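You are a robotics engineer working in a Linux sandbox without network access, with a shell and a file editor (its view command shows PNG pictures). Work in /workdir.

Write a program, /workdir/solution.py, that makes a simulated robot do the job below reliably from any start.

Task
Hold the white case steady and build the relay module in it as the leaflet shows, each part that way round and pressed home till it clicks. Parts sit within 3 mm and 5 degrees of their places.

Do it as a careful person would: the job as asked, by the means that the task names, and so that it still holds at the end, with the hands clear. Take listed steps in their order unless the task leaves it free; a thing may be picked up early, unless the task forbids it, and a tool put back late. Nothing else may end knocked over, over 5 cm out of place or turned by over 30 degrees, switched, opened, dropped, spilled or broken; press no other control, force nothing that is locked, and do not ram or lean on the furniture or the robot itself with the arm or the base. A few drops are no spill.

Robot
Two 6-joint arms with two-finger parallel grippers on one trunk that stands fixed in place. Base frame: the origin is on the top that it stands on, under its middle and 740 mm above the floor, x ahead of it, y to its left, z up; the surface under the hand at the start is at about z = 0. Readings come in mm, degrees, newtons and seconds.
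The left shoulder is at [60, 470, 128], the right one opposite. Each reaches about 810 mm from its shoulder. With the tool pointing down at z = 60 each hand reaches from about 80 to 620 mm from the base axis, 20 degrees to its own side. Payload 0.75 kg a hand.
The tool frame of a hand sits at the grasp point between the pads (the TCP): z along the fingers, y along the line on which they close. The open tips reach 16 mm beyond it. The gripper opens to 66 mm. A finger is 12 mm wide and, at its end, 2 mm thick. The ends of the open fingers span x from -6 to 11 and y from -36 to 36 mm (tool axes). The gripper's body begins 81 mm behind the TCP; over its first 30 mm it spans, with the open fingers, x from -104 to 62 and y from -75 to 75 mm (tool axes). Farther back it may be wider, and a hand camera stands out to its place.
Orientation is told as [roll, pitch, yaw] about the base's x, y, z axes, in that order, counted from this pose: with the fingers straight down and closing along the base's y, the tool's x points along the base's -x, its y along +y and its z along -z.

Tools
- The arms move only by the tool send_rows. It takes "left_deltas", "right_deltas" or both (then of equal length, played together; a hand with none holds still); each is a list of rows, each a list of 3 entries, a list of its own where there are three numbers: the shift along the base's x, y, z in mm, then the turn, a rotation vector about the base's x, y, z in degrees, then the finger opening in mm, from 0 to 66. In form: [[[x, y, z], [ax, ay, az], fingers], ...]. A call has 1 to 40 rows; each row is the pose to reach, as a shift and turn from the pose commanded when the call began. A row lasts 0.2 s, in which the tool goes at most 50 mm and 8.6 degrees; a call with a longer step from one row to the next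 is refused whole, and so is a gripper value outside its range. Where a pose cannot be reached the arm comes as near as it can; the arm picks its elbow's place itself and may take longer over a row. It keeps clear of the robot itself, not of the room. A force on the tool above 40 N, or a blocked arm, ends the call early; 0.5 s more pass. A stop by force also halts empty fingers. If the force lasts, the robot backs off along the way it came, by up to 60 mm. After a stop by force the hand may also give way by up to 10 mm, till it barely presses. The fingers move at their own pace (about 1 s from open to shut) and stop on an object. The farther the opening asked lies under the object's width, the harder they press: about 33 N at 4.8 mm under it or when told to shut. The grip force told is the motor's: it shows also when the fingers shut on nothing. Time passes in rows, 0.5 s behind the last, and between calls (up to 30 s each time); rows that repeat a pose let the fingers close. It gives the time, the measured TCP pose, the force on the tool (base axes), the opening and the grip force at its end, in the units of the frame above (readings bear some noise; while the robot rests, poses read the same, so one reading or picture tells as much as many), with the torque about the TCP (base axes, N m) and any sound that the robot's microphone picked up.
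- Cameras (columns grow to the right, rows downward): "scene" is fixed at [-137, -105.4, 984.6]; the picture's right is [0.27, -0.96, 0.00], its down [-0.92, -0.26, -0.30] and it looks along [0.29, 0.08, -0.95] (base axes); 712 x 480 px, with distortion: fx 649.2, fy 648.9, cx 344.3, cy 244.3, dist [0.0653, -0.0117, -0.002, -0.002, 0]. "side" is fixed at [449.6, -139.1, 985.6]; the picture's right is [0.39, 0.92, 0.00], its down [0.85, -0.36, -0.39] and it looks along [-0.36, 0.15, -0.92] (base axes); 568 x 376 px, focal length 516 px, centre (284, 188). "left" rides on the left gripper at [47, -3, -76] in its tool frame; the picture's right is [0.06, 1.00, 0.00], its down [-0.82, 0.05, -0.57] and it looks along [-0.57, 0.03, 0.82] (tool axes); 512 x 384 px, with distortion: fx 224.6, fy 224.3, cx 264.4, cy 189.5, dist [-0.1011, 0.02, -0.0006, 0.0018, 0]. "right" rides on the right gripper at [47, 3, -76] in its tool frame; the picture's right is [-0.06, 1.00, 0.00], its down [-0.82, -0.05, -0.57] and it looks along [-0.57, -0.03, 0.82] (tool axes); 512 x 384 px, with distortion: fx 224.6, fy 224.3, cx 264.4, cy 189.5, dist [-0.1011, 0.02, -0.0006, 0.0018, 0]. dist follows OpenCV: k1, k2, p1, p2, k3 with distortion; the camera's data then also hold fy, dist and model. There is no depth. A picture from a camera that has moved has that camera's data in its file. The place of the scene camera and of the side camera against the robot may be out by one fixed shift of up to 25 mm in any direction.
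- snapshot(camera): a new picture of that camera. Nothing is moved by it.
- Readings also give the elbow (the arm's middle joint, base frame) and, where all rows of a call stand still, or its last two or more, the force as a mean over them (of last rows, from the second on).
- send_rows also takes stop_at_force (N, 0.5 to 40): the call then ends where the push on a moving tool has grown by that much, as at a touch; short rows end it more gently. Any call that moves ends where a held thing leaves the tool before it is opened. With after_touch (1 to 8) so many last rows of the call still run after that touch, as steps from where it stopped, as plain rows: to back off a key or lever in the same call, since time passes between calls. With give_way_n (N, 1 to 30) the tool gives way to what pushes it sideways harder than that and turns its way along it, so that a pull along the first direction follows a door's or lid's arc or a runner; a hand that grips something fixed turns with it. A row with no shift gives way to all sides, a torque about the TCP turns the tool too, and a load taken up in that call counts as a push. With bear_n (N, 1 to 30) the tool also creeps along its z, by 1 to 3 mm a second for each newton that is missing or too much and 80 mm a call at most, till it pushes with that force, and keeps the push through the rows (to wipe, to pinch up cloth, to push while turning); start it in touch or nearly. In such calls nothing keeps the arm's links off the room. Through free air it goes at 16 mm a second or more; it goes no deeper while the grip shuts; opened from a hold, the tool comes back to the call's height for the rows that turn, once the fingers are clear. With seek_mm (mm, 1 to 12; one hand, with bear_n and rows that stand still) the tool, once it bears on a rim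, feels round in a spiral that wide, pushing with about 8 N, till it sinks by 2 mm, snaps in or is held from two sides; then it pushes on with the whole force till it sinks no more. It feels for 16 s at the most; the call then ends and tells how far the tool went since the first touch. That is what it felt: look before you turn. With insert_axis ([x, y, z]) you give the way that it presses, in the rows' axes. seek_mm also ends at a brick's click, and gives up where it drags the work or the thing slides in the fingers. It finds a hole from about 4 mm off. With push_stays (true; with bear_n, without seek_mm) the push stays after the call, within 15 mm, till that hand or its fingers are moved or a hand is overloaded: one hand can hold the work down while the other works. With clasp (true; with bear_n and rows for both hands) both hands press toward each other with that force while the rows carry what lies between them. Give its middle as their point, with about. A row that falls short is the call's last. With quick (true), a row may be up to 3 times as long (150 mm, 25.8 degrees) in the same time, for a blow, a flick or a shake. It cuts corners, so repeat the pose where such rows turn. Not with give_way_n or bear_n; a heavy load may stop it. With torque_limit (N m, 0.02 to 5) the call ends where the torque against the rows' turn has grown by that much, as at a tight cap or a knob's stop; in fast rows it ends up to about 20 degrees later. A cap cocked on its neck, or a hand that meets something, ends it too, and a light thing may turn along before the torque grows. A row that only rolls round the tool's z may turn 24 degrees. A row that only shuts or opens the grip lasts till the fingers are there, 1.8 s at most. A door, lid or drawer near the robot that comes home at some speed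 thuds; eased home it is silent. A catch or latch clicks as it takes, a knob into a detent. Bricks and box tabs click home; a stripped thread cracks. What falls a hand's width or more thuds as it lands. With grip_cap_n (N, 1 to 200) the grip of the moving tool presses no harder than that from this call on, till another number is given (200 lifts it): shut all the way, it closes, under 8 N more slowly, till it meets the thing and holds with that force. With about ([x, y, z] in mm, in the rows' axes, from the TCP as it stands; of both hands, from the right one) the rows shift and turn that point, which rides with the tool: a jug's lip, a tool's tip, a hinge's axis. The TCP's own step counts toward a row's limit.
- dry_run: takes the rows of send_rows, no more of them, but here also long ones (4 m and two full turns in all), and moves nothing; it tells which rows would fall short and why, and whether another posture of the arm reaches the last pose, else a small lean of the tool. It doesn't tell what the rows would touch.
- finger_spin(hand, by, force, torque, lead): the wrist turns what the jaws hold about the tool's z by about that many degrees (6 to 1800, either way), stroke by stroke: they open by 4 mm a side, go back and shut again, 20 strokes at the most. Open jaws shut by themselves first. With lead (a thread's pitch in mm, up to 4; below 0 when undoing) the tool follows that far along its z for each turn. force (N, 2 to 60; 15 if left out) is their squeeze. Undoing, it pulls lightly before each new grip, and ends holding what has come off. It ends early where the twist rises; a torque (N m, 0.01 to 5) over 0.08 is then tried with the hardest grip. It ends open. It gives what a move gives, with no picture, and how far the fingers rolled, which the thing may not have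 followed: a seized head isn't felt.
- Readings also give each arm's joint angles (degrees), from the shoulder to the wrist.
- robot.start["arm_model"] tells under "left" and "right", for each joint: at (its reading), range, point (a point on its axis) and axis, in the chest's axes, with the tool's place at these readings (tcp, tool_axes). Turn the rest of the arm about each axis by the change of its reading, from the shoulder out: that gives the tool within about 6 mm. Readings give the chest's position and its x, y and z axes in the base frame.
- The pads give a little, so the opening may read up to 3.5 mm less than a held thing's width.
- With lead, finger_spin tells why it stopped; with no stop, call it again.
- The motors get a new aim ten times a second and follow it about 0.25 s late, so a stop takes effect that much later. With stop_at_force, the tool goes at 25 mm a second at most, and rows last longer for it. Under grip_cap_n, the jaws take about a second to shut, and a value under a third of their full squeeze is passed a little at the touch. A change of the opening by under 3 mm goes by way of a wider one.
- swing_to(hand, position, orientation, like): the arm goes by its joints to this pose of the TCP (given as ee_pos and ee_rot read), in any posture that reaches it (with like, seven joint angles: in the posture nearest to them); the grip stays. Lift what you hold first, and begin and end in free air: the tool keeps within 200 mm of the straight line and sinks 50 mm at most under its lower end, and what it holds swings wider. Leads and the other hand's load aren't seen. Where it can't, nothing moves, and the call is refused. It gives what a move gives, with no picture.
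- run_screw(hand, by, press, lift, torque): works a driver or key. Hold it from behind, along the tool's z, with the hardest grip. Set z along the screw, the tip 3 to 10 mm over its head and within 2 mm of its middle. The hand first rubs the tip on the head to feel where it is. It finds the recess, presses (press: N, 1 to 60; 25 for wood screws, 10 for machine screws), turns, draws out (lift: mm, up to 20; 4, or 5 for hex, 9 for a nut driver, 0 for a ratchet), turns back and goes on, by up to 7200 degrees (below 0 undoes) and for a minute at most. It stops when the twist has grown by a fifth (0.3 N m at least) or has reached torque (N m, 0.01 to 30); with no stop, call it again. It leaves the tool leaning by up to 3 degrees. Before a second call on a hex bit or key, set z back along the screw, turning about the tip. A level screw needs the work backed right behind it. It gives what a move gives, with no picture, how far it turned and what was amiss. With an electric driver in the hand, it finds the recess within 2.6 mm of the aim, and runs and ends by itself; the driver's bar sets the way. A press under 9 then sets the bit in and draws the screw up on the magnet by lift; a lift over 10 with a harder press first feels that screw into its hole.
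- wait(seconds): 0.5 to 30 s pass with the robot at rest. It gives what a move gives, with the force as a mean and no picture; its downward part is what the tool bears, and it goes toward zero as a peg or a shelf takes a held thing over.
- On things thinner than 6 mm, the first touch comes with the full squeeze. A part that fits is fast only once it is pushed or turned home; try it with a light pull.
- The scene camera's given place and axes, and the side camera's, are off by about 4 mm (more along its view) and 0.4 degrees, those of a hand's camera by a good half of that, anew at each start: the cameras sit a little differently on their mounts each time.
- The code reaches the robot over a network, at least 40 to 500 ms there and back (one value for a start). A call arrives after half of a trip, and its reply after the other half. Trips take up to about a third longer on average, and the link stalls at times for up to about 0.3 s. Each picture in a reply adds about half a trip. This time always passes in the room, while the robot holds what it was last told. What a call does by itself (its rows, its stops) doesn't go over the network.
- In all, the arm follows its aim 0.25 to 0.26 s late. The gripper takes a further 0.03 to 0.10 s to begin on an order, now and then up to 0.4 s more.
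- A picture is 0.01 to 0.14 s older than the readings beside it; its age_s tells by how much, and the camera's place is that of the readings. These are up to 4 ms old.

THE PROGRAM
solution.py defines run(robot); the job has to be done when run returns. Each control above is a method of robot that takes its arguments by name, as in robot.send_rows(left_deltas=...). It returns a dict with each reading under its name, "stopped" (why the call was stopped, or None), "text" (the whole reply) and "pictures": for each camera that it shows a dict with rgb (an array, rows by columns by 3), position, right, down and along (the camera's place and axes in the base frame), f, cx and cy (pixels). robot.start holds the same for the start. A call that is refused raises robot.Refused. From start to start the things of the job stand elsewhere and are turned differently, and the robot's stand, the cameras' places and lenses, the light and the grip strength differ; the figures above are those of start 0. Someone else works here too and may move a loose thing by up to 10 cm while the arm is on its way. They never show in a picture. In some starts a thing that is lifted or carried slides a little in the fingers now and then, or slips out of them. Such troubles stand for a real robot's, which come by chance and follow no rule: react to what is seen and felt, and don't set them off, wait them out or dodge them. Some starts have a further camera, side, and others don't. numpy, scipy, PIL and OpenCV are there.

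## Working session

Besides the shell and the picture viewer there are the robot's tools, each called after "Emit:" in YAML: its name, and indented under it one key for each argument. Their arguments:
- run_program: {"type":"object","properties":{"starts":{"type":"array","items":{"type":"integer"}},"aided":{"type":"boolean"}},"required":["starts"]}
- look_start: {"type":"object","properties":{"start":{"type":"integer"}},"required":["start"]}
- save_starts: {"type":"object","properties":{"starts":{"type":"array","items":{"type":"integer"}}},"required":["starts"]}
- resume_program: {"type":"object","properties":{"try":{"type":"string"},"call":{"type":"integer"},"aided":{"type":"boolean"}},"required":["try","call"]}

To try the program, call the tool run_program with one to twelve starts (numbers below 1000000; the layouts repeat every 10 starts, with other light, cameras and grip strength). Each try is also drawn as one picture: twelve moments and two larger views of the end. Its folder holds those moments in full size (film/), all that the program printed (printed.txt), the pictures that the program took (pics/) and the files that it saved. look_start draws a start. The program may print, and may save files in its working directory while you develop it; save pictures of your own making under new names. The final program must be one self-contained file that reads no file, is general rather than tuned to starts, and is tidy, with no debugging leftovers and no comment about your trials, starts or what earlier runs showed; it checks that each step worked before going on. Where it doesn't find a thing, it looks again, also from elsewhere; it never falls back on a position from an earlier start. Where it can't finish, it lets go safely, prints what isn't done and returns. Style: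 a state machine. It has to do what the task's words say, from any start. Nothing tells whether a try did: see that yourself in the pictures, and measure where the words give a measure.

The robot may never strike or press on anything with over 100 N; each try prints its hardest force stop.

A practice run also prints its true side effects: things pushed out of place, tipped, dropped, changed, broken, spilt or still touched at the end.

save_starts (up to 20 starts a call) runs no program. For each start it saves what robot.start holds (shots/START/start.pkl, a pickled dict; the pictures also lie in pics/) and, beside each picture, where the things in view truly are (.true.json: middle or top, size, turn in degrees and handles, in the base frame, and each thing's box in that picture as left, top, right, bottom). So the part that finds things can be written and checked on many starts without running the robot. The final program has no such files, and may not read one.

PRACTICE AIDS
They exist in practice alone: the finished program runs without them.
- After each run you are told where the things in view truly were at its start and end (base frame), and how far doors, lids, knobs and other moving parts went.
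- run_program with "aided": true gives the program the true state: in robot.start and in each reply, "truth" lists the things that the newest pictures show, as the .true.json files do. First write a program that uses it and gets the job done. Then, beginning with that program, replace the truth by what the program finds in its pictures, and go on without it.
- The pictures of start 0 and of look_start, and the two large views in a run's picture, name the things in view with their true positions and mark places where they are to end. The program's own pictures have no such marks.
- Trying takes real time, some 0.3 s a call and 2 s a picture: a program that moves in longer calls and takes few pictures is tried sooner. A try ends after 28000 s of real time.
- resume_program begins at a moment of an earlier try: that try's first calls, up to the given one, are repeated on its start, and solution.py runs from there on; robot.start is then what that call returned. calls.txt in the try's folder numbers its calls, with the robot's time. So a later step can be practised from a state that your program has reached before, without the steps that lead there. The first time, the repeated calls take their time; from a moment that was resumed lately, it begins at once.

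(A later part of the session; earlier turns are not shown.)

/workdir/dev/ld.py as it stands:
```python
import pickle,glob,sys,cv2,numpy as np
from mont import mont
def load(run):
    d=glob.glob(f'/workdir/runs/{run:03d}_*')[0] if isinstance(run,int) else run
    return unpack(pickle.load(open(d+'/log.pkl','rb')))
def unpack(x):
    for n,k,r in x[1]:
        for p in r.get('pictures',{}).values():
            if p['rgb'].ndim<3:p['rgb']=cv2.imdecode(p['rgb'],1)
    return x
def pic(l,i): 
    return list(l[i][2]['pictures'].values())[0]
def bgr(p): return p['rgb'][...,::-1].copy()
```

```bash
cd /workdir; cat src/a_geom.py src/b_solid.py src/d_view.py
```

```text
import itertools
from contextlib import contextmanager
from dataclasses import dataclass
from enum import Enum

import cv2
import numpy as np
from scipy.spatial import ConvexHull, cKDTree
from scipy.spatial.transform import Rotation

# ----------------------------------------------------------------------------
# Poses: 4 x 4 matrices in mm; angles in degrees.
# ----------------------------------------------------------------------------


def shift(x=0.0, y=0.0, z=0.0):
    pose = np.eye(4)
    pose[:3, 3] = x, y, z
    return pose


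def turn(x=0.0, y=0.0, z=0.0):
    pose = np.eye(4)
    pose[:3, :3] = cv2.Rodrigues(np.radians([float(x), float(y), float(z)]))[0]
    return pose


def inverse(pose):
    back = np.eye(4)
    back[:3, :3] = pose[:3, :3].T
    back[:3, 3] = -pose[:3, :3].T @ pose[:3, 3]
    return back


def apply(pose, points):
    return np.asarray(points, float) @ pose[:3, :3].T + pose[:3, 3]


def from_twist(twist):
    """The pose of a shift and a rotation vector, given as six numbers."""
    return shift(*twist[:3]) @ turn(*twist[3:])


def to_twist(pose):
    return np.r_[pose[:3, 3], Rotation.from_matrix(pose[:3, :3]).as_rotvec(degrees=True)]


def step_between(start, end):
    """Shift and turn from one pose to another, in the axes they are given in."""
    angles = Rotation.from_matrix(end[:3, :3] @ start[:3, :3].T).as_rotvec(degrees=True)
    return np.r_[end[:3, 3] - start[:3, 3], angles]


def stepped(pose, step):
    return shift(*(pose[:3, 3] + step[:3])) @ turn(*step[3:]) @ shift(*-pose[:3, 3]) @ pose


def yaw_of(pose):
    return np.degrees(np.arctan2(pose[1, 0], pose[0, 0]))


def tilt_of(pose):
    return np.degrees(np.arccos(np.clip(pose[2, 2], -1, 1)))


def wrapped(angle):
    return (angle + 180) % 360 - 180


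def upright(x, y, z, yaw):
    return shift(x, y, z) @ turn(z=yaw)


def norm(vector):
    return float(np.linalg.norm(vector))


# ----------------------------------------------------------------------------
# Solid models: convex pieces with a colour each, which rays can be cast at.
# ----------------------------------------------------------------------------

COLOURS = {
    'table': (122, 154, 178), 'white': (228, 228, 226), 'key': (222, 70, 56),
    'pcb': (44, 106, 62), 'header': (74, 160, 80), 'socket': (60, 58, 62),
    'hole': (30, 30, 32), 'fins': (215, 215, 220), 'hood': (184, 186, 192),
    'band': (44, 96, 186), 'ink': (55, 55, 58), 'tray': (62, 61, 66),
    'orange': (226, 122, 38), 'blue': (44, 86, 180), 'silver': (175, 176, 182),
    'red': (170, 40, 36), 'yellow': (216, 184, 40), 'label': (225, 225, 228),
    'gold': (200, 160, 70), 'black': (48, 47, 52), 'screen': (150, 178, 145),
    'plug': (74, 165, 84), 'screw': (150, 150, 150), 'finger': (30, 31, 33),
}
NAMES = list(COLOURS)
PALETTE = np.array([COLOURS[name] for name in NAMES], np.float32)
SIDE_SHADE = 0.62
MAX_PLANES = 12


def prism(outline, z0, z1, colour):
    """A convex, counter-clockwise outline raised from z0 to z1."""
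    outline = np.array(outline, float)
    after = np.roll(outline, -1, axis=0)
    normals = (after - outline)[:, ::-1] * [1, -1]
    normals /= np.linalg.norm(normals, axis=1, keepdims=True)
    planes = [[0, 0, 1, z1], [0, 0, -1, -z0]]
    planes += [[n[0], n[1], 0, n @ p] for n, p in zip(normals, outline)]
    edges = [[[*p, z1], [*q, z1]] for p, q in zip(outline, after)]
    if z1 - z0 > 0.5:
        edges += [[[*p, z0], [*q, z0]] for p, q in zip(outline, after)]
        edges += [[[*p, z0], [*p, z1]] for p in outline]
    return np.array(planes, float), np.array(edges, float), colour


def box(x0, x1, y0, y1, z0, z1, colour):
    (x0, x1), (y0, y1) = sorted((x0, x1)), sorted((y0, y1))
    return prism([(x0, y0), (x1, y0), (x1, y1), (x0, y1)], z0, z1, colour)


def patch(x0, x1, y0, y1, z, colour):
    return box(x0, x1, y0, y1, z, z + 0.05, colour)


def dot(x, y, radius, z, colour):
    angles = np.radians(np.arange(8) * 45 + 22.5)
    return prism(np.c_[x + radius * np.cos(angles), y + radius * np.sin(angles)], z, z + 0.05, colour)


def loft(first, second, colour):
    """The convex body between two rings of as many corners."""
    first, second = np.array(first, float), np.array(second, float)
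    planes = np.unique((ConvexHull(np.r_[first, second]).equations * [1, 1, 1, -1]).round(5), axis=0)
    edges = np.stack([np.r_[first, second, first],
                      np.r_[np.roll(first, 1, axis=0), np.roll(second, 1, axis=0), second]], axis=1)
    return planes, edges, colour


class Shape:
    """Convex pieces, with their edges cut into short lengths."""

    def __init__(self, pieces, spacing=5.0):
        self.planes = np.zeros((len(pieces), MAX_PLANES, 4), np.float32)
        self.planes[:, :, 3] = 1
        for k, (planes, _, _) in enumerate(pieces):
            self.planes[k, :len(planes)] = planes
        self.colours = np.array([NAMES.index(colour) for _, _, colour in pieces])
        self.edges = np.concatenate([edges for _, edges, _ in pieces])
        spans = self.edges[:, 1] - self.edges[:, 0]
        counts = np.maximum(1, np.round(np.linalg.norm(spans, axis=1) / spacing)).astype(int)
        self.edge_of = np.repeat(np.arange(len(counts)), counts)
        self.along = np.concatenate([(np.arange(n) + 0.5) / n for n in counts])
        self.points = self.edges[self.edge_of, 0] + spans[self.edge_of] * self.along[:, None]
        self.halves = (spans / counts[:, None] / 2)[self.edge_of]
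        corners = self.edges.reshape(-1, 3)
        self.low, self.high = corners.min(axis=0), corners.max(axis=0)
        self.middle = (self.low + self.high) / 2


def cast(bodies, origin, rays):
    """First hits of rays on (shape, pose) pairs: depth, colour number and normal."""
    depth = np.full(len(rays), np.inf, np.float32)
    colour = np.full(len(rays), NAMES.index('table'))
    normal = np.zeros((len(rays), 3), np.float32)
    for shape, pose in bodies:
        start = apply(inverse(pose), origin).astype(np.float32)
        local = (rays @ pose[:3, :3]).astype(np.float32) + np.float32(1e-9)
        low, high = (shape.low - 0.1 - start) / local, (shape.high + 0.1 - start) / local
        near = np.flatnonzero(np.minimum(low, high).max(axis=1) < np.maximum(low, high).min(axis=1))
        if not len(near):
            continue
        planes = shape.planes.transpose(1, 0, 2)
        slope = planes[:, :, :3] @ local[near].T + np.float32(1e-12)
        reach = (planes[:, :, 3] - planes[:, :, :3] @ start)[:, :, None] / slope
        entries = np.where(slope < 0, reach, -np.inf)
        enter, leave = entries.max(axis=0), np.where(slope > 0, reach, np.inf).min(axis=0)
        enter = np.where((enter < leave) & (enter > 0), enter, np.inf)
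        piece, index = enter.argmin(axis=0), np.arange(len(near))
        closer = enter[piece, index] < depth[near]
        piece, index = piece[closer], index[closer]
        face = entries[:, piece, index].argmax(axis=0)
        depth[near[index]] = enter[piece, index]
        colour[near[index]] = shape.colours[piece]
        normal[near[index]] = shape.planes[piece, face, :3] @ pose[:3, :3].T
    return depth, colour, normal


# ----------------------------------------------------------------------------
# Seeing: fitting a model's edges to a picture gives its pose in the camera.
# ----------------------------------------------------------------------------


class View:
    """One picture with its lens. All model poses in it are in the camera's frame."""

    def __init__(self, picture):
        self.rgb = np.asarray(picture['rgb'], np.float32)
        self.smooth = cv2.GaussianBlur(self.rgb, (0, 0), 0.7)
        self.size = np.array(self.rgb.shape[1::-1])
        self.focal = np.array([picture['f'], picture.get('fy', picture['f'])])
        self.centre = np.array([picture['cx'], picture['cy']]) - PIXEL_ORIGIN
        self.dist = np.array(picture.get('dist', np.zeros(5)), float)
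        axes = np.array([picture['right'], picture['down'], picture['along']], float).T
        self.given = shift(*picture['position'])
        self.given[:3, :3] = Rotation.from_matrix(axes).as_matrix()
        self.eye, self.fingers, self.colours = None, [], None

    @property
    def pose(self):
        return self.eye.pose() if self.eye else self.given

    def project(self, points):
        depth = np.maximum(points[..., 2], 1.0)
        x, y = points[..., 0] / depth, points[..., 1] / depth
        k1, k2, p1, p2, k3 = self.dist[:5]
        r2 = np.minimum(x * x + y * y, 4.0)
        gain = 1 + r2 * (k1 + r2 * (k2 + r2 * k3))
        u = x * gain + 2 * p1 * x * y + p2 * (r2 + 2 * x * x)
        v = y * gain + 2 * p2 * x * y + p1 * (r2 + 2 * y * y)
        return np.stack([u, v], axis=-1) * self.focal + self.centre

    def inside(self, pixels, margin=2):
        return ((pixels > margin) & (pixels < self.size - 1 - margin)).all(axis=-1)

    def sample(self, pixels):
        flat = pixels.reshape(len(pixels), -1, 2).astype(np.float32)
        found = cv2.remap(self.smooth, flat[..., 0], flat[..., 1], cv2.INTER_LINEAR,
                          borderMode=cv2.BORDER_REPLICATE)
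        return found.reshape(*pixels.shape[:-1], 3)


def unit(vectors):
    return vectors / np.maximum(np.linalg.norm(vectors, axis=-1, keepdims=True), 1e-9)


class Edges:
    """The lengths of edge that a group of bodies should show, and the contrast across each."""

    def __init__(self, view, group, pose, others, up):
        bodies = [(shape, pose @ place) for shape, place in group] + list(others)
        points = np.concatenate([apply(place, shape.points) for shape, place in group])
        halves = np.concatenate([shape.halves @ place[:3, :3].T for shape, place in group])
        seen, half = apply(pose, points), halves @ pose[:3, :3].T
        span = view.project(seen + half) - view.project(seen - half)
        keep = np.flatnonzero(view.inside(view.project(seen), 4) & (seen[:, 2] > 20)
                              & (np.linalg.norm(span, axis=1) > 1.5))
        distance = np.linalg.norm(seen[keep], axis=1)
        keep = keep[cast(bodies + view.fingers, np.zeros(3), unit(seen[keep]))[0] > distance - 0.6]
        rays, across = unit(seen[keep]), unit(np.cross(seen[keep], half[keep]))
        rays = np.r_[rays + across * 1.3 / view.focal[0], rays - across * 1.3 / view.focal[0]]
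        depth, colour, normal = cast(bodies + view.fingers, np.zeros(3), rays)
        level = np.where(normal.any(axis=1), np.abs(normal @ up), 1.0)
        shade = np.log(PALETTE[colour] * (SIDE_SHADE + (1 - SIDE_SHADE) * level)[:, None] + 15)
        n = len(keep)
        contrast = shade[:n] - shade[n:]
        same = colour[:n] == colour[n:]
        height = (rays * normal).sum(axis=1) * np.minimum(depth, 1e4)
        flat = same & ((normal[:n] * normal[n:]).sum(axis=1) > 0.9) & (np.abs(height[:n] - height[n:]) < 2)
        own = NAMES.index('finger') in group[0][0].colours
        at_finger = (colour[:n] == NAMES.index('finger')) | (colour[n:] == NAMES.index('finger'))
        good = ~flat & (~same if own else ~at_finger)
        self.index = keep[good]
        self.points, self.halves = points[self.index], halves[self.index]
        self.across = across[good] @ pose[:3, :3]
        shiny = colour == NAMES.index('silver')
        self.contrast, self.same = contrast[good], (same | shiny[:n] | shiny[n:])[good]
        self.length = np.linalg.norm(span[self.index], axis=1)

    def measure(self, view, pose, reach):
        """Samples the picture across each length: how much each offset looks like that edge."""
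        seen, half = apply(pose, self.points), self.halves @ pose[:3, :3].T
        self.pixels = view.project(seen)
        span = (view.project(seen + half) - view.project(seen - half)) / 2
        self.normals = unit(span)[:, ::-1] * [1, -1]
        towards = view.project(seen + 0.1 * self.across @ pose[:3, :3].T) - self.pixels
        self.normals *= np.sign((towards * self.normals).sum(axis=1))[:, None]
        offsets, taps = np.arange(-reach - 2, reach + 3), np.linspace(-0.75, 0.75, 5)
        grid = (self.pixels[:, None, None] + self.normals[:, None, None] * offsets[:, None, None]
                + span[:, None, None] * taps[:, None])
        profile = view.sample(grid).mean(axis=2)
        rise = profile[:, 2:] - profile[:, :-2]
        relative = rise / ((profile[:, 2:] + profile[:, :-2]) / 2 + 25)
        brightness = self.contrast.mean(axis=1)
        hue = self.contrast - brightness[:, None]
        sure = np.where(self.same, 0.0, np.clip(np.abs(brightness) / 0.5, 0, 1))
        light = relative.mean(axis=2) * np.where(brightness < 0, -1, 1)[:, None]
        wrong_way = np.where(self.same, 0.7, 0.6 - 1.1 * sure)[:, None]
        tint = (relative * unit(hue)[:, None]).sum(axis=2)
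        tinted = np.clip(np.linalg.norm(hue, axis=1) / 0.3, 0, 1)[:, None]
        response = (np.where(light > 0, light, -light * wrong_way) * (1 - 0.6 * tinted * (1 - sure[:, None]))
                    + 1.5 * tinted * tint)
        peak = (response[:, 1:-1] > response[:, :-2]) & (response[:, 1:-1] >= response[:, 2:])
        self.strength = np.clip((response[:, 1:-1] - 0.02) / 0.12, 0, 1)
        self.strength *= view.inside(grid[:, 2:-2, 2], 1)
        rival = cv2.dilate(response.astype(np.float32), np.ones((1, 9), np.uint8))[:, 1:-1]
        self.peaks = self.strength * peak * np.clip(response[:, 1:-1] / np.maximum(rival, 1e-6), 0, 1)
        steep = np.linalg.norm(rise, axis=2)
        self.spots = offsets[2:-2] + summit(response)
        near = np.abs(summit(steep, 1.5))
        self.spots = np.where(near < 1.3, offsets[2:-2] + summit(steep, 1.5), self.spots)
        self.reach = reach

    def offsets(self, view, pose):
        return ((view.project(apply(pose, self.points)) - self.pixels) * self.normals).sum(axis=1)

    def slopes(self, view, pose, pivot):
        """Change of each offset with a twist of the group about a frame of its own."""
        base = self.offsets(view, pose)
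        nudged = [pose @ pivot @ from_twist(0.01 * axis) @ inverse(pivot) for axis in np.eye(6)]
        return base, np.stack([self.offsets(view, p) - base for p in nudged], axis=1) / 0.01

    def match(self, offsets, blur):
        """For each length, the residual to the edges found near it, and a weight."""
        gaps = self.spots - offsets[:, None]
        odds = self.peaks * np.exp(-0.5 * (gaps / blur) ** 2)
        total = odds.sum(axis=1)
        return (odds * gaps).sum(axis=1) / (total + 1e-9), total / (total + 0.25)


def summit(values, limit=0.5):
    """Sub-sample place of the top of a parabola through each three neighbours."""
    bend = 2 * values[:, 1:-1] - values[:, :-2] - values[:, 2:]
    place = 0.5 * (values[:, 2:] - values[:, :-2]) / np.maximum(bend, 1e-6)
    return np.where(bend > 0, np.clip(place, -limit, limit), limit)


class Fit:
    def __init__(self, pose, support=0.0, count=0, spread=None, edges=None):
        self.pose, self.support, self.count, self.edges = pose, support, count, edges
        self.spread = np.full(6, np.inf) if spread is None else spread


def fit(view, group, guess, doubt, others=(), pivot=None, up=None, reach=10):
    """Refines the pose of a rigid group of bodies in the camera's frame.

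    doubt: how far off the guess may be (mm and degrees, in the pivot's axes).
    """
    pivot = shift(*group[0][0].middle) if pivot is None else pivot
    up = guess[:3, 2] if up is None else up
    doubt, twist = np.array(doubt, float), np.zeros(6)

    def posed(values):
        return guess @ pivot @ from_twist(values) @ inverse(pivot)

    rounds = ((reach, (2.5, 1.8, 1.4)), (5, (1.4, 1.1, 0.9)), (3, (0.9, 0.8, 0.8)))
    for number, (span, blurs) in enumerate(rounds):
        if number < 2:
            edges = Edges(view, group, posed(twist), others, up)
            if len(edges.points) < 8:
                return Fit(guess)
            worth = np.clip(edges.length / 8, 0.3, 1) * np.where(edges.same, 0.5, 1)
        edges.measure(view, posed(twist), span)
        if number == 0 and reach > 4:
            twist = best_start(edges, edges.slopes(view, guess, pivot)[1], doubt, worth)
        for blur in blurs:
            offsets, slopes = edges.slopes(view, posed(twist), pivot)
            residual, weight = edges.match(offsets, blur)
            weighted = slopes.T * (weight * worth / EDGE_NOISE ** 2)
            information = weighted @ slopes + np.diag(doubt ** -2.0)
            twist = twist + np.linalg.solve(information, weighted @ residual - twist / doubt ** 2)
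    edges.residual, edges.weight = edges.match(edges.offsets(view, posed(twist)), 0.8)
    support = float((edges.weight * worth).sum() / worth.sum() / 0.8)
    spread = np.sqrt(np.diag(np.linalg.inv(information)))
    return Fit(posed(twist), support, len(worth), spread, edges)


def best_start(edges, slopes, doubt, worth):
    """The twist that lays most edges on the picture's, by sampling ever nearer the best ones."""
    random = np.random.default_rng(0)
    rows = np.arange(len(worth))[:, None]
    field = np.pad(edges.peaks, ((0, 0), (1, 1))).astype(np.float32)
    best, scale = np.zeros((1, 6)), 1.0
    for count, width in ((2500, 1.6), (900, 1.3), (500, 1.0)):
        trials = np.r_[best, best[random.integers(len(best), size=count)]
                       + random.normal(size=(count, 6)) * doubt * scale]
        soft = np.minimum(cv2.GaussianBlur(field, (9, 1), width) * 2.5 * width, 1) * worth[:, None]
        soft[:, [0, -1]] = 0
        columns = np.clip(np.rint(slopes @ trials.T).astype(int) + edges.reach + 1, 0, field.shape[1] - 1)
        score = soft[rows, columns].sum(axis=0) / worth.sum() - 0.004 * ((trials / doubt) ** 2).sum(axis=1)
        best, scale = trials[np.argsort(-score)[:12]], scale * 0.35
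    return best[0]


PIXEL_ORIGIN = 0.0
EDGE_NOISE = 1.0
```

```bash
cd /workdir; cat src/d_wsearch.py; cat dev/dims.py; cat dev/dims.json; cat dev/models.py dev/c_models.py
```

```text
# ----------------------------------------------------------------------------
# Searching: a model's colours are tried all over the table.
# ----------------------------------------------------------------------------

FAMILIES = (('table',), ('white', 'fins', 'hood', 'silver', 'label', 'screen'), ('socket', 'tray', 'black'),
            ('pcb', 'header', 'plug'), ('band', 'blue'), ('key', 'red'), ('orange',), ('yellow',))
FAMILY = np.array([next((k for k, names in enumerate(FAMILIES) if name in names), -1) for name in NAMES])


def soft(value, limit, width):
    return 0.5 + 0.5 * np.tanh((value - limit) / width)


class Colours:
    """How much each pixel of a view looks like each family of colours."""

    def __init__(self, view, covers, balls):
        self.view = view
        logs = np.log(cv2.GaussianBlur(view.rgb, (0, 0), 0.8) + 8)
        red, green = logs[..., 0] - logs[..., 2], logs[..., 1] - logs[..., 2]
        table = (red > -0.7) & (red < -0.14) & (green > -0.33) & (green < -0.02) & (logs[..., 2] > 4.4)
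        if table.mean() > 0.02:
            logs += np.log(PALETTE[0] + 8) - np.median(logs[table], axis=0)
        light = logs.mean(axis=2) - np.log(PALETTE[0] + 8).mean()
        warmth, verdure = logs[..., 0] - logs[..., 2], logs[..., 1] - logs[..., ::2].mean(axis=2)
        warm, blue = soft(warmth, 0.3, 0.15), soft(-warmth, 0.68, 0.14)
        green = soft(verdure, 0.2, 0.07) * (1 - warm)
        plain = (1 - warm) * (1 - blue) * (1 - green)
        dark, lit, cool = soft(-light, 0.45, 0.15), soft(light, -0.9, 0.15), soft(-warmth, 0.235, 0.05)
        yellow, red = soft(verdure / np.maximum(warmth, 0.3), 0.26, 0.08), soft(-verdure, 0.09, 0.06)
        self.maps = np.stack([plain * lit * cool, plain * lit * (1 - cool), plain * dark, green, blue,
                              warm * red, warm * (1 - red) * (1 - yellow), warm * yellow], axis=2)
        self.maps[..., 5] = cv2.dilate(self.maps[..., 5], np.ones((5, 5), np.uint8))
        self.maps[self.covered(view.fingers + covers, balls)] = -1

    def covered(self, bodies, balls):
        view = self.view
        columns, rows = np.meshgrid(*[np.arange(2, side, 4.0) for side in view.size])
        pixels = (np.c_[columns.ravel(), rows.ravel()] - view.centre) / view.focal
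        flat = cv2.undistortPoints(pixels[:, None], np.eye(3), view.dist)[:, 0]
        hit = np.isfinite(cast(bodies, np.zeros(3), unit(np.c_[flat, np.ones(len(flat))]))[0])
        hit = cv2.dilate(hit.reshape(rows.shape).astype(np.uint8), np.ones((3, 3), np.uint8))
        hidden = cv2.resize(hit, tuple(view.size), interpolation=cv2.INTER_NEAREST)
        for centre, ball in zip(apply(inverse(view.pose), balls[:, :3]), balls):
            if centre[2] > max(60, 0.6 * norm(centre[:2])):
                radius = int((ball[3] + 8) * view.focal[0] / centre[2])
                cv2.circle(hidden, tuple(int(value) for value in view.project(centre)), radius, 1, -1)
        hidden = hidden > 0
        hidden[[0, -1]] = hidden[:, [0, -1]] = True
        return hidden

    def scores(self, pattern, pose, shifts=np.zeros((1, 3))):
        """How well a pattern matches where it is in sight, for each shift of a pose in the camera's frame."""
        points, family, parts, shares = pattern
        spots = self.view.project(apply(pose, points) + shifts[:, None])
        spots = np.clip(spots + 0.5, 0, self.view.size - 1).astype(np.int32)
        values = self.maps[spots[..., 1], spots[..., 0], family]
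        in_sight = (values >= 0).astype(np.float32) @ parts
        matches, weights = np.maximum(values, 0) @ parts / (in_sight + 1e-6), in_sight * shares
        return np.exp(((np.log(matches + 0.04) * weights).sum(axis=1) - 0.07) / (weights.sum(axis=1) + 0.06))


def pattern_of(group, eye, floor, count):
    """Points of a group, and of the table round its foot, as seen from eye.

    They fall into parts by colour and by side, and every part has to match.
    """
    outline = np.concatenate([apply(place, shape.points) for shape, place in group])
    feet = eye[:2] + (outline[:, :2] - eye[:2]) * (eye[2] - floor) / np.maximum(eye[2] - outline[:, 2:], 60)
    low, high = np.maximum(feet.min(axis=0), -240), np.minimum(feet.max(axis=0), 240)
    spacing = np.sqrt(np.prod(np.maximum(high - low, 10)) / (8 * count))
    rim = int(np.clip(9 / spacing, 2, 9))
    xs, ys = np.meshgrid(*[np.arange(a - rim * spacing, b + rim * spacing, spacing) for a, b in zip(low, high)])
    ground = np.c_[xs.ravel(), ys.ravel(), np.full(xs.size, floor)]
    rays = unit(ground - eye)
    depth, colour, _ = cast(group, eye, rays)
    hit = np.isfinite(depth)
    points = np.where(hit[:, None], eye + rays * np.minimum(depth, 1e5)[:, None], ground)
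    near = cv2.dilate(hit.reshape(xs.shape).astype(np.uint8), np.ones((2 * rim + 1,) * 2, np.uint8)).ravel() > 0
    near &= cKDTree(outline[outline[:, 2] < floor + 16]).query(points)[0] < np.where(hit, 80, 45)
    family, part = FAMILY[colour], 4 * FAMILY[colour]
    near &= family >= 0
    for large in np.flatnonzero(np.bincount(family[near], minlength=1) > 0.15 * near.sum()):
        own = points[near & (family == large), :2]
        x, y = ((points[:, :2] - own.mean(axis=0)) / (own.std(axis=0) + 1)).T
        part += (family == large) * (2 * (x > y) + (x > -y))
    kinds = np.unique(part[near])
    members = [np.flatnonzero(near & (part == kind)) for kind in kinds]
    roots = np.sqrt(np.bincount(family[near]))
    shares = np.maximum(roots / roots.sum(), np.minimum(0.05 * roots, 0.13))[kinds // 4] / np.bincount(kinds // 4)[kinds // 4]
    shares /= shares.sum()
    random = np.random.default_rng(2)
    picks = [random.permutation(chosen)[:int(np.ceil(count * share))] for chosen, share in zip(members, shares)]
    parts = np.repeat(np.eye(len(picks), dtype=np.float32), [len(chosen) for chosen in picks], axis=0)
    picks = np.concatenate(picks)
    return points[picks], family[picks], parts / parts.sum(axis=0), shares


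def grid_of(middle, reach, spacing):
    ticks = [np.arange(-(side // spacing), side // spacing + 1) * spacing for side in np.broadcast_to(reach, 2)]
    return np.array([[middle[0] + x, middle[1] + y, 0] for x in ticks[0] for y in ticks[1]])


def candidates(colours, group, base, middle, reach, yaws, count):
    """Likely poses of a group that lies like base, anywhere within reach of the middle."""
    view, camera, eye = colours.view, inverse(colours.view.pose), colours.view.pose[:3, 3]
    size = norm(group[0][0].high[:2] - group[0][0].low[:2])
    spacing = np.clip(size / 14, 4, 12)
    group = [(shape, base @ place) for shape, place in group]

    def seen_at(spot, yaw, points):
        return pattern_of(group, apply(inverse(upright(*spot, yaw)), eye), 0, points)

    def swept(pattern, spots, yaw):
        return colours.scores(pattern, camera @ turn(z=yaw), spots @ camera[:3, :3].T)

    spots = grid_of(middle, reach, spacing)
    spots = spots[view.inside(view.project(apply(camera, spots)), -60)]
    if not len(spots):
        return []
    scores = np.array([swept(seen_at(spots.mean(axis=0), yaw, 80), spots, yaw) for yaw in yaws])
    found = []
    for _ in range(count):
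        row, column = np.unravel_index(scores.argmax(), scores.shape)
        spot, yaw = spots[column], yaws[row]
        scores[np.ix_(np.abs(wrapped(yaws - yaw)) < 50, np.linalg.norm(spots - spot, axis=1) < size / 3)] = 0
        for fineness in (2, 5):
            pattern, near = seen_at(spot, yaw, 240), grid_of(spot, 4.1 * spacing / fineness, spacing / fineness)
            turns = yaw + np.arange(-3, 4) * 8 / fineness
            local = np.array([swept(pattern, near, turned) for turned in turns])
            row, column = np.unravel_index(local.argmax(), local.shape)
            spot, yaw = near[column], turns[row]
        found.append((float(local.max()), upright(*spot, yaw) @ base))
    return sorted(found, key=lambda pair: -pair[0])
D=dict(
 pcb_t=1.6,pcb_x=76.5,pcb_y=42.5,cham=11.,
 s_z=9.6,sl0=-72.5,sl1=-2.,sl_y=16.,rp0=-62.7,rpp=17.1,rp_w=4.85,rp_l=11.3,
 sr0=18.,sr1=71.5,sr_y=17.5,c_x=28.,c_w=5.9,c_l=13.3,r_x=47.3,r_w=2.6,r_l=14.,f_x=64.2,f_w=3.6,f_l=8.,p_z=3.,
 hs_x=7.5,hs_w=7.,hs_y=20.,hs_z=32.,hs_c=2.,fin=1.6,
 h_x0=-36.,h_x1=36.,h_w=13.5,h_y0=29.,h_y1=42.5,h_z=15.,hp_w=10.,hp_z0=4.,hp_z1=12.,hp_y=34.,
 case_x=80.,case_y=46.,in_x=77.,in_y=43.,ear_x=102.,ear_y=12.,floor=2.,rib_z=6.,rib_x=71.,rib_y=3.,led_y0=37.,led_y1=43.,led_x=77.,key=10.,hole_x=91.,hole_r=3.,
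 hood_x=76.5,hood_y=28.,hood_z=48.,b0=-72.,b1=-55.5,v0=-45.,v1=-8.6,vy=0.,vp=4.,vw=.8,w0=20.8,w1=53.5,wy=10.,wz=42.,
 tray_x=100.,tray_y=52.,tray_z=12.,
 rel_w=6.35,rel_l=14.5,rel_h=32.,rel_f=7.,rel_fw=4.5,rel_fl=11.,
 con_w=8.,con_l=16.,con_h=29.,con_f=7.,con_fw=5.5,con_fl=13.,con_lw=5.5,con_ll=13.,
 rad_w=6.5,rad_l=16.,rad_h=33.,rad_f=7.,rad_fw=2.2,rad_fl=13.5,rad_lw=5.,rad_l0=-15.,rad_l1=4.,rad_d=10.,rad_r=3.,
 fus_w=6.,fus_l=11.,fus_h=28.,fus_f=7.,fus_fw=3.2,fus_fl=7.6,
 dis_x=26.,dis_y=19.,dis_h=19.,dis_f=7.,dis_fx=16.,dis_fy=9.5,sc_x=21.,sc_y0=-3.,sc_y1=15.,bt_x=14.,bt_y=-11.,bt_r=3.5,
 pl_w=11.,pl_h=13.,pl_b=-13.,pl_m=5.,pl_n=13.,pl_nw=9.5,pl_z0=2.5,pl_z1=10.5,pl_sy=-7.,pl_sp=5.,pl_sr=1.7,pl_hw=1.6,pl_h0=3.5,pl_h1=8.,
 gap=66.,f_y0=0.,fa_x=7.5,fa_z=16.,fb_x=-4.,fb_z=14.,f_t=2.,fc_x=-22.,fc_y=4.,fd_x=21.,fd_y=4.,fe_x=21.,fe_y=38.,
 b_z=8.,so_z=12.4,ho_z=9.6,di_x=36.,di_y=0.,di_z=50.6,pg_y=47.3,pg_z=16.2,
 t_r0=-72.,t_rp=48.,t_ry=30.,t_my=-30.,t_rad=-75.,t_con=-31.,t_fus=7.,t_dis=67.,t_z=5.,
)
{"pcb_t": 1.6, "pcb_x": 76.5, "pcb_y": 42.5, "cham": 12.024, "s_z": 10.181, "sl0": -72.233, "sl1": -1.658, "sl_y": 15.961, "rp0": -63, "rpp": 17, "rp_w": 4.5, "rp_l": 10.8, "sr0": 16.375, "sr1": 71.049, "sr_y": 17.999, "c_x": 27, "c_w": 5.539, "c_l": 12.963, "r_x": 46, "r_w": 2.627, "r_l": 14.1, "f_x": 63, "f_w": 3.397, "f_l": 8.082, "p_z": 1.7, "hs_x": 5.9, "hs_w": 6.954, "hs_y": 19.959, "hs_z": 31.67, "hs_c": 2.053, "fin": 1.182, "h_x0": -36, "h_x1": 36, "h_w": 12.9, "h_y0": 28.594, "h_y1": 42.537, "h_z": 20.47, "hp_w": 10.191, "hp_z0": 11.374, "hp_z1": 17.962, "hp_y": 34.0, "case_x": 80.0, "case_y": 46.0, "in_x": 77.0, "in_y": 42.495, "ear_x": 102.0, "ear_y": 11.955, "floor": 2.518, "rib_z": 7.375, "rib_x": 70.173, "rib_y": 2.835, "led_y0": 37.225, "led_y1": 42.5, "led_x":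 77.444, "key": 10.878, "hole_x": 91.045, "hole_r": 2.901, "hood_x": 76.5, "hood_y": 28.0, "hood_z": 48.0, "b0": -72.156, "b1": -55.908, "v0": -45.794, "v1": -9.484, "vy": 0.065, "vp": 4.027, "vw": 0.947, "w0": 19.8, "w1": 52.532, "wy": 9.658, "wz": 40.069, "tray_x": 100, "tray_y": 55, "tray_z": 12, "rel_w": 6.25, "rel_l": 14.4, "rel_h": 31.5, "rel_f": 7.0, "rel_fw": 4.1, "rel_fl": 10.4, "con_w": 7.9, "con_l": 15.9, "con_h": 28.5, "con_f": 7.0, "con_fw": 5.5, "con_fl": 13.0, "con_lw": 6, "con_ll": 14, "rad_w": 5.924, "rad_l": 15.755, "rad_h": 31.5, "rad_f": 7.0, "rad_fw": 2.2, "rad_fl": 13.5, "rad_lw": 5.632, "rad_l0": -14.852, "rad_l1": 4.79, "rad_d": 10.311, "rad_r": 2.955, "fus_w": 5.971, "fus_l": 10.946, "fus_h": 27.5, "fus_f": 7.0, "fus_fw": 3.2, "fus_fl": 7.6, "dis_x": 25.58, "dis_y": 18.987, "dis_h": 19.051, "dis_f": 7.0, "dis_fx": 16.0, "dis_fy": 9.5, "sc_x": 20.987, "sc_y0": -3.172, "sc_y1": 15.005, "bt_x": 13.967, "bt_y": -11.03, "bt_r": 3.504, "pl_w": 11.0, "pl_h": 12.76, "pl_b": -12.935, "pl_m": 4.796, "pl_n": 12.875, "pl_nw": 9.625, "pl_z0": 2.973, "pl_z1": 9.838, "pl_sy": -6.308, "pl_sp": 5.136, "pl_sr": 1.869, "pl_hw": 1.6, "pl_h0": 3.5, "pl_h1": 8.0, "gap": 66.0, "f_y0": 0, "fa_x": 8.424, "fa_z": 15.754, "fb_x": -1.795, "fb_z": 16.212, "f_t": 0.9, "fc_x": -25.44, "fc_y": 6.316, "fd_x": 21.0, "fd_y": 4.0, "fe_x": 21.557, "fe_y": 31.592, "t_r0": -71.2, "t_rp": 48, "t_ry": 30, "t_my": -30, "t_rad": -75, "t_con": -31, "t_fus": 7, "t_dis": 67, "t_z": 5.0, "so_z": 12.7}def pocket_block(x0,x1,hy,z0,z1,zf,pockets,colour,floor=None):
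    out=[];x=x0
    for cx,w,l in pockets:
        out+=[box(x,cx-w,-hy,hy,z0,z1,colour),box(cx-w,cx+w,l,hy,z0,z1,colour),box(cx-w,cx+w,-hy,-l,z0,z1,colour),box(cx-w,cx+w,-l,l,0.1,zf,floor or colour)];x=cx+w
    return out+[box(x,x1,-hy,hy,z0,z1,colour)]
def pieces(name,D):
    class d:pass
    d.__dict__;d=type('d',(),D)
    if name=='board':
        X,Y,c,t=d.pcb_x,d.pcb_y,d.cham,d.pcb_t
        P=[prism([(-X,-Y),(X,-Y),(X,Y),(-X+c,Y),(-X,Y-c)],0,t,'pcb')]
        P+=pocket_block(d.sl0,d.sl1,d.sl_y,t,d.s_z,d.p_z,[(d.rp0+k*d.rpp,d.rp_w,d.rp_l) for k in range(4)],'socket')
        P+=pocket_block(d.sr0,d.sr1,d.sr_y,t,d.s_z,d.p_z,[(d.c_x,d.c_w,d.c_l),(d.r_x,d.r_w,d.r_l),(d.f_x,d.f_w,d.f_l)],'socket')
        P+=[box(d.hs_x-d.hs_c,d.hs_x+d.hs_c,-d.hs_y,d.hs_y,t,d.hs_z,'fins')]
        for y in np.linspace(-d.hs_y+d.fin/2,d.hs_y-d.fin/2,8):P+=[box(d.hs_x-d.hs_w,d.hs_x+d.hs_w,y-d.fin/2,y+d.fin/2,t,d.hs_z,'fins')]
        for x in (d.h_x0,d.h_x1):
            for s in (-1,1):
                P+=[box(x-d.h_w,x+d.h_w,s*d.h_y0,s*d.hp_y,t,d.h_z,'header'),
                    box(x-d.h_w,x+d.h_w,s*d.hp_y,s*d.h_y1,d.hp_z1,d.h_z,'header'),box(x-d.h_w,x+d.h_w,s*d.hp_y,s*d.h_y1,t,d.hp_z0,'header'),
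                    box(x-d.h_w,x-d.hp_w,s*d.hp_y,s*d.h_y1,d.hp_z0,d.hp_z1,'header'),box(x+d.h_w,x+d.hp_w,s*d.hp_y,s*d.h_y1,d.hp_z0,d.hp_z1,'header')]
        return P
    if name=='case':
        X,Y,x,y=d.case_x,d.case_y,d.in_x,d.in_y
        P=[box(-x,x,-y,y,0,d.floor,'white'),box(-d.rib_x,d.rib_x,-d.rib_y,d.rib_y,d.floor,d.rib_z,'white')]
        for s in(-1,1):
            P+=[box(-X,X,s*y,s*Y,0,14,'white'),box(s*x,s*X,-y,y,0,14,'white'),box(s*X,s*d.ear_x,-d.ear_y,d.ear_y,0,14,'white'),dot(s*d.hole_x,0,d.hole_r,14,'hole'),box(-d.led_x,d.led_x,s*d.led_y0,s*d.led_y1,d.floor,d.rib_z,'white')]
        return P+[prism([(-x,y),(-x,y-d.key),(-x+d.key,y)],d.floor,14,'key')]
    if name=='hood':
        X,Y,Z=d.hood_x,d.hood_y,d.hood_z
        P=pocket_block(-X,X,Y,0,Z,d.wz,[((d.w0+d.w1)/2,(d.w1-d.w0)/2,d.wy)],'hood')
        return P+[patch(d.b0,d.b1,-Y+.1,Y-.1,Z,'band')]+[patch(d.v0,d.v1,d.vy+k*d.vp-d.vw,d.vy+k*d.vp+d.vw,Z,'ink') for k in range(6)]
    if name[:3]=='tip':return pieces('fingers',{**D,'gap':float(name[3:])})[::2]
    if name=='roots':return pieces('fingers',D)[1::2]
    if name=='fingers':
        P=[]
        for s in(-1,1):
            g=d.gap/2+d.f_y0
            R=lambda r:[(x,s*(g+y),z) for x,y,z in r]
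            P+=[loft(R([(d.fa_x,0,d.fa_z),(d.fb_x,0,d.fb_z),(d.fb_x,d.f_t,d.fb_z),(d.fa_x,d.f_t,d.fa_z)]),R([(d.fd_x,d.fd_y,-52),(d.fc_x,d.fc_y,-52),(-15,d.fe_y,-52),(d.fe_x,d.fe_y,-52)]),'finger')]
            P+=[loft(*[R([(x,y,z) for x,z in[(-25,-50),(18,-40),(27,-48),(29,-60),(20,-80),(-25,-80)]]) for y in(6,45)],'finger')]
        return P
    if name=='leaflet':return [loft([(-210,-96,0),(210,-96,0),(210,45,265),(-210,45,265)],[(-210,-94,0),(210,-94,0),(210,47,265),(-210,47,265)],'white')]
    if name=='tray':return [box(-d.tray_x,d.tray_x,-d.tray_y,d.tray_y,0,d.tray_z,'tray')]
    def part(k,c):
        g=lambda n:D[k+'_'+n]
        return [box(-g('w'),g('w'),-g('l'),g('l'),g('f'),g('h'),c),box(-g('fw'),g('fw'),-g('fl'),g('fl'),0,g('f'),'black')]
    if name in('orange','blue'):return part('rel',name)
    if name=='fuse':return part('fus','yellow')
    if name=='converter':return part('con','silver')+[patch(-d.con_lw,d.con_lw,-d.con_ll,d.con_ll,d.con_h,'label')]
    if name=='radio':return part('rad','red')+[patch(-d.rad_lw,d.rad_lw,d.rad_l0,d.rad_l1,d.rad_h,'label'),dot(0,d.rad_d,d.rad_r,d.rad_h+.5,'gold')]
    if name=='display':
        return [box(-d.dis_x,d.dis_x,-d.dis_y,d.dis_y,d.dis_f,d.dis_h,'black'),box(-d.dis_fx,d.dis_fx,-d.dis_fy,d.dis_fy,0,d.dis_f,'black'),patch(-d.sc_x,d.sc_x,d.sc_y0,d.sc_y1,d.dis_h,'screen')]+[dot(k*d.bt_x,d.bt_y,d.bt_r,d.dis_h+.5,'label') for k in(-1,0,1)]
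    if name=='plug':
        return [box(-d.pl_w,d.pl_w,d.pl_b,d.pl_m,0,d.pl_h,'plug'),box(-d.pl_nw,d.pl_nw,d.pl_m,d.pl_n,d.pl_z0,d.pl_z1,'plug')]+[dot(k*d.pl_sp,d.pl_sy,d.pl_sr,d.pl_h,'screw') for k in(-1.5,-.5,.5,1.5)]+[box(k*d.pl_sp-d.pl_hw,k*d.pl_sp+d.pl_hw,d.pl_b-.05,d.pl_b,d.pl_h0,d.pl_h1,'hole') for k in(-1.5,-.5,.5,1.5)]
def layout(name,D):
    d=type('d',(),D)
    if name=='kit':
        return [('tray',shift())]+[(c,shift(d.t_r0+k*d.t_rp,d.t_ry,d.t_z)) for k,c in enumerate(('orange','blue','blue','orange'))]+[(n,shift(x,d.t_my,d.t_z)) for n,x in(('radio',d.t_rad),('converter',d.t_con),('fuse',d.t_fus),('display',d.t_dis))]
    if name[:4]=='unit':
        seq=[('orange',-63),('blue',-46),('blue',-29),('orange',-12),('converter',27),('fuse',63),('radio',46)]
        L=[('case',shift()),('board',shift(z=d.b_z))]+[(n,shift(x,0,d.so_z)) for n,x in seq]+[('hood',shift(z=d.ho_z)),('display',shift(d.di_x,d.di_y,d.di_z))]
        L+=[('plug',upright(x,s*d.pg_y,d.pg_z,90+90*s)) for s in(-1,1) for x in(-36,36)]
        return L[:int(name[4:])+1]
    return [(name,shift())]
SHAPES={k:Shape(pieces(k,D),5 if k in('board','case','hood','tray') else 3.5) for k in 'case board hood tray orange blue converter radio fuse display plug leaflet'.split()}
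def finger_shapes(gap):
    P=pieces('fingers',{**D,'gap':gap});return Shape(P[::2]),Shape(P[1::2])
```

```bash
cd /workdir; ls dev runs; cat dev/replay.py dev/sh.py dev/ed.py dev/plan_lib.py
```

```text
dev:
aimfit.py
c_models.py
dimfit.py
dims.json
dims.py
e1.py
e2.py
e3.py
e4.py
e5.py
e6.py
e_arm_old.py
ed.py
exp_head.py
fit_fingers.py
items.py
jerr.py
jl.py
kin0.py
lag.py
ld.py
leads.py
lib0.py
mkexp.sh
models.py
mont.py
plan_lib.py
plan_test.py
plot.py
probe_fit.py
replay.py
search_test.py
sh.py
t.py
vz.py

runs:
002_start8
003_start8
004_start9
005_start8
006_start8
006_start9
007_start8
007_start9
008_start17
009_start17
010_start16
011_start16
012_start16
013_start16
014_start16
015_start16
016_start16
017_start16
018_start16
019_start16
020_start16
021_start16
022_start16
023_start16
024_start16
025_start16
026_start16
027_start22
027_start26
027_start28
028_start16
029_start16
029_start17
029_start8
030_start22
"""offline: job+view at a snapshot call of a run"""
import pickle,glob,json,time,sys
exec(open('/tmp/lib.py').read())
from mont import mont
from ld import load
class Fake:
    def __init__(s,start):s.start=start;s.Refused=Exception;s.log=[];s.notes=[];s.base=0;s.t0=time.time()
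def logof(run):return load(sorted(glob.glob(f'/workdir/runs/{run}*'))[0])
def at(run,call,ck):
    global REC
    s,l=logof(run);REC=r=Fake(s);job=restore(*ck)
    for n,k,rep in l[:call]:
        if 'left_ee_pos' in rep:
            for a in job.arms.values():a.read(rep)
    if l[call-1][0]!='snapshot':return job,None
    r.snapshot=lambda camera:l[call-1][2]
    cam=l[call-1][1]['camera']
    if cam in HANDS:return job,job.look(job.arms[cam])
    v=job.snapshot(cam);v.eye=Eye(job.chart,cam,v.given);return job,v
def draw(view,fits,sc=1.5,gamma=.75):
    o=cv2.resize((255*(view.rgb[...,::-1]/255)**gamma).astype(np.uint8),None,fx=sc,fy=sc,interpolation=cv2.INTER_CUBIC)
    for f in fits:
        e=f.edges
        if e is None:continue
        a=view.project(apply(f.pose,e.points-e.halves*.5));b=view.project(apply(f.pose,e.points+e.halves*.5))
        for p,q,w in zip(a,b,e.weight):cv2.line(o,tuple(np.round(((p+.5)*sc-.5)*16).astype(int)),tuple(np.round(((q+.5)*sc-.5)*16).astype(int)),(0,255,255) if w>.45 else (0,0,255),1,cv2.LINE_AA,4)
    return o
"""python sh.py run call... : overlays of the fits made in those pictures"""
from ld import *
import os
def sh(run,calls,sc=1.5,cols=3,crop=None,lines=True,out='a',gamma=.75):
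    d=sorted(glob.glob(f'/workdir/runs/{run}*'))[0];s,l=load(d);N=pickle.load(open(d+'/notes.pkl','rb'));ims=[]
    for c in calls:
        o=cv2.resize((255*(bgr(pic(l,c-1))/255)**gamma).astype(np.uint8),None,fx=sc,fy=sc,interpolation=cv2.INTER_CUBIC)
        for n in N:
            if n.get('call')==c-1 and lines:
                for p,q,w in zip(n['a'].astype(float),n['b'].astype(float),n['w']):cv2.line(o,tuple(np.round(((p+.5)*sc-.5)*16).astype(int)),tuple(np.round(((q+.5)*sc-.5)*16).astype(int)),(0,255,255) if w>.45 else (0,0,255),1,cv2.LINE_AA,4)
        if crop:o=o[int(crop[1]*sc):int(crop[3]*sc),int(crop[0]*sc):int(crop[2]*sc)]
        ims.append(o)
    cv2.imwrite(f'/workdir/v/{out}.png',mont(ims,cols,1,calls))
if __name__=='__main__':
    kw=dict(a.split('=') for a in sys.argv[2:] if '=' in a)
    sh(sys.argv[1],[int(a) for a in sys.argv[2:] if '=' not in a],**{k:eval(v) for k,v in kw.items()})
def sub(p,*pairs):
    p='/workdir/'+p;s=open(p).read()
    for a,b in pairs:
        assert s.count(a)>=1,(p,a);s=s.replace(a,b)
    open(p,'w').write(s)
import pickle,glob,json,time,sys
exec(open('/tmp/lib.py').read())
def all_truth(st):
    T={}
    for f in glob.glob(f'/workdir/shots/{st}/pics/*.true.json')+glob.glob(f'/workdir/shots/{st+10}/pics/*.true.json'):
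        for t in json.load(open(f))['things']:
            if not any(u['name']==t['name'] and norm(np.subtract(u['centre'],t['centre']))<8 for u in T.values()):T[len(T)]=t
    return list(T.values())
class R:pass
def desc(G):
    return f"y{yaw_of(G@FINGERS_DOWN):.0f}p{np.degrees(np.arcsin(G[:3,2]@(turn(z=yaw_of(G@FINGERS_DOWN))[:3,0])))*-1:.0f}" if G is not None else '-'
def mk(st):
    r=R();r.start=pickle.load(open(f'/workdir/shots/{st}/start.pkl','rb'));job=Job(r);from_truth(job,all_truth(st));return job
def plan_all(job,first=10,last=14):
    out=[];sc=[]
    for k,step in enumerate(STEPS[:last]):
        if k<first:job.things[step.name].put(job.case,step.home);continue
        parts=[job.things[step.name]] if step.name in job.things else [t for t in job.plugs if t.host is None]
        takes=sorted([o for p in parts for o in job.takes(step,p)],key=lambda o:-o.score);holds=job.holds(step)
        P=job.paired(takes,holds);sc.append(P.score)
        if P.take:out.append(f"{P.score:.0f}({P.take.score:.0f},{P.hold.score:.0f},{ball_gaps(P.take.balls,P.hold.balls).min():.0f}) {desc(P.take.grasp)} H{desc(P.hold.grasp)}@{P.hold.grasp[0,3]-step.home[0,3]:.0f}")
        else:out.append(f'none({len(takes)},{len(holds)})')
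        (P.take.thing if P.take else parts[0]).put(job.case,step.home)
    return sc,' | '.join(out)
```

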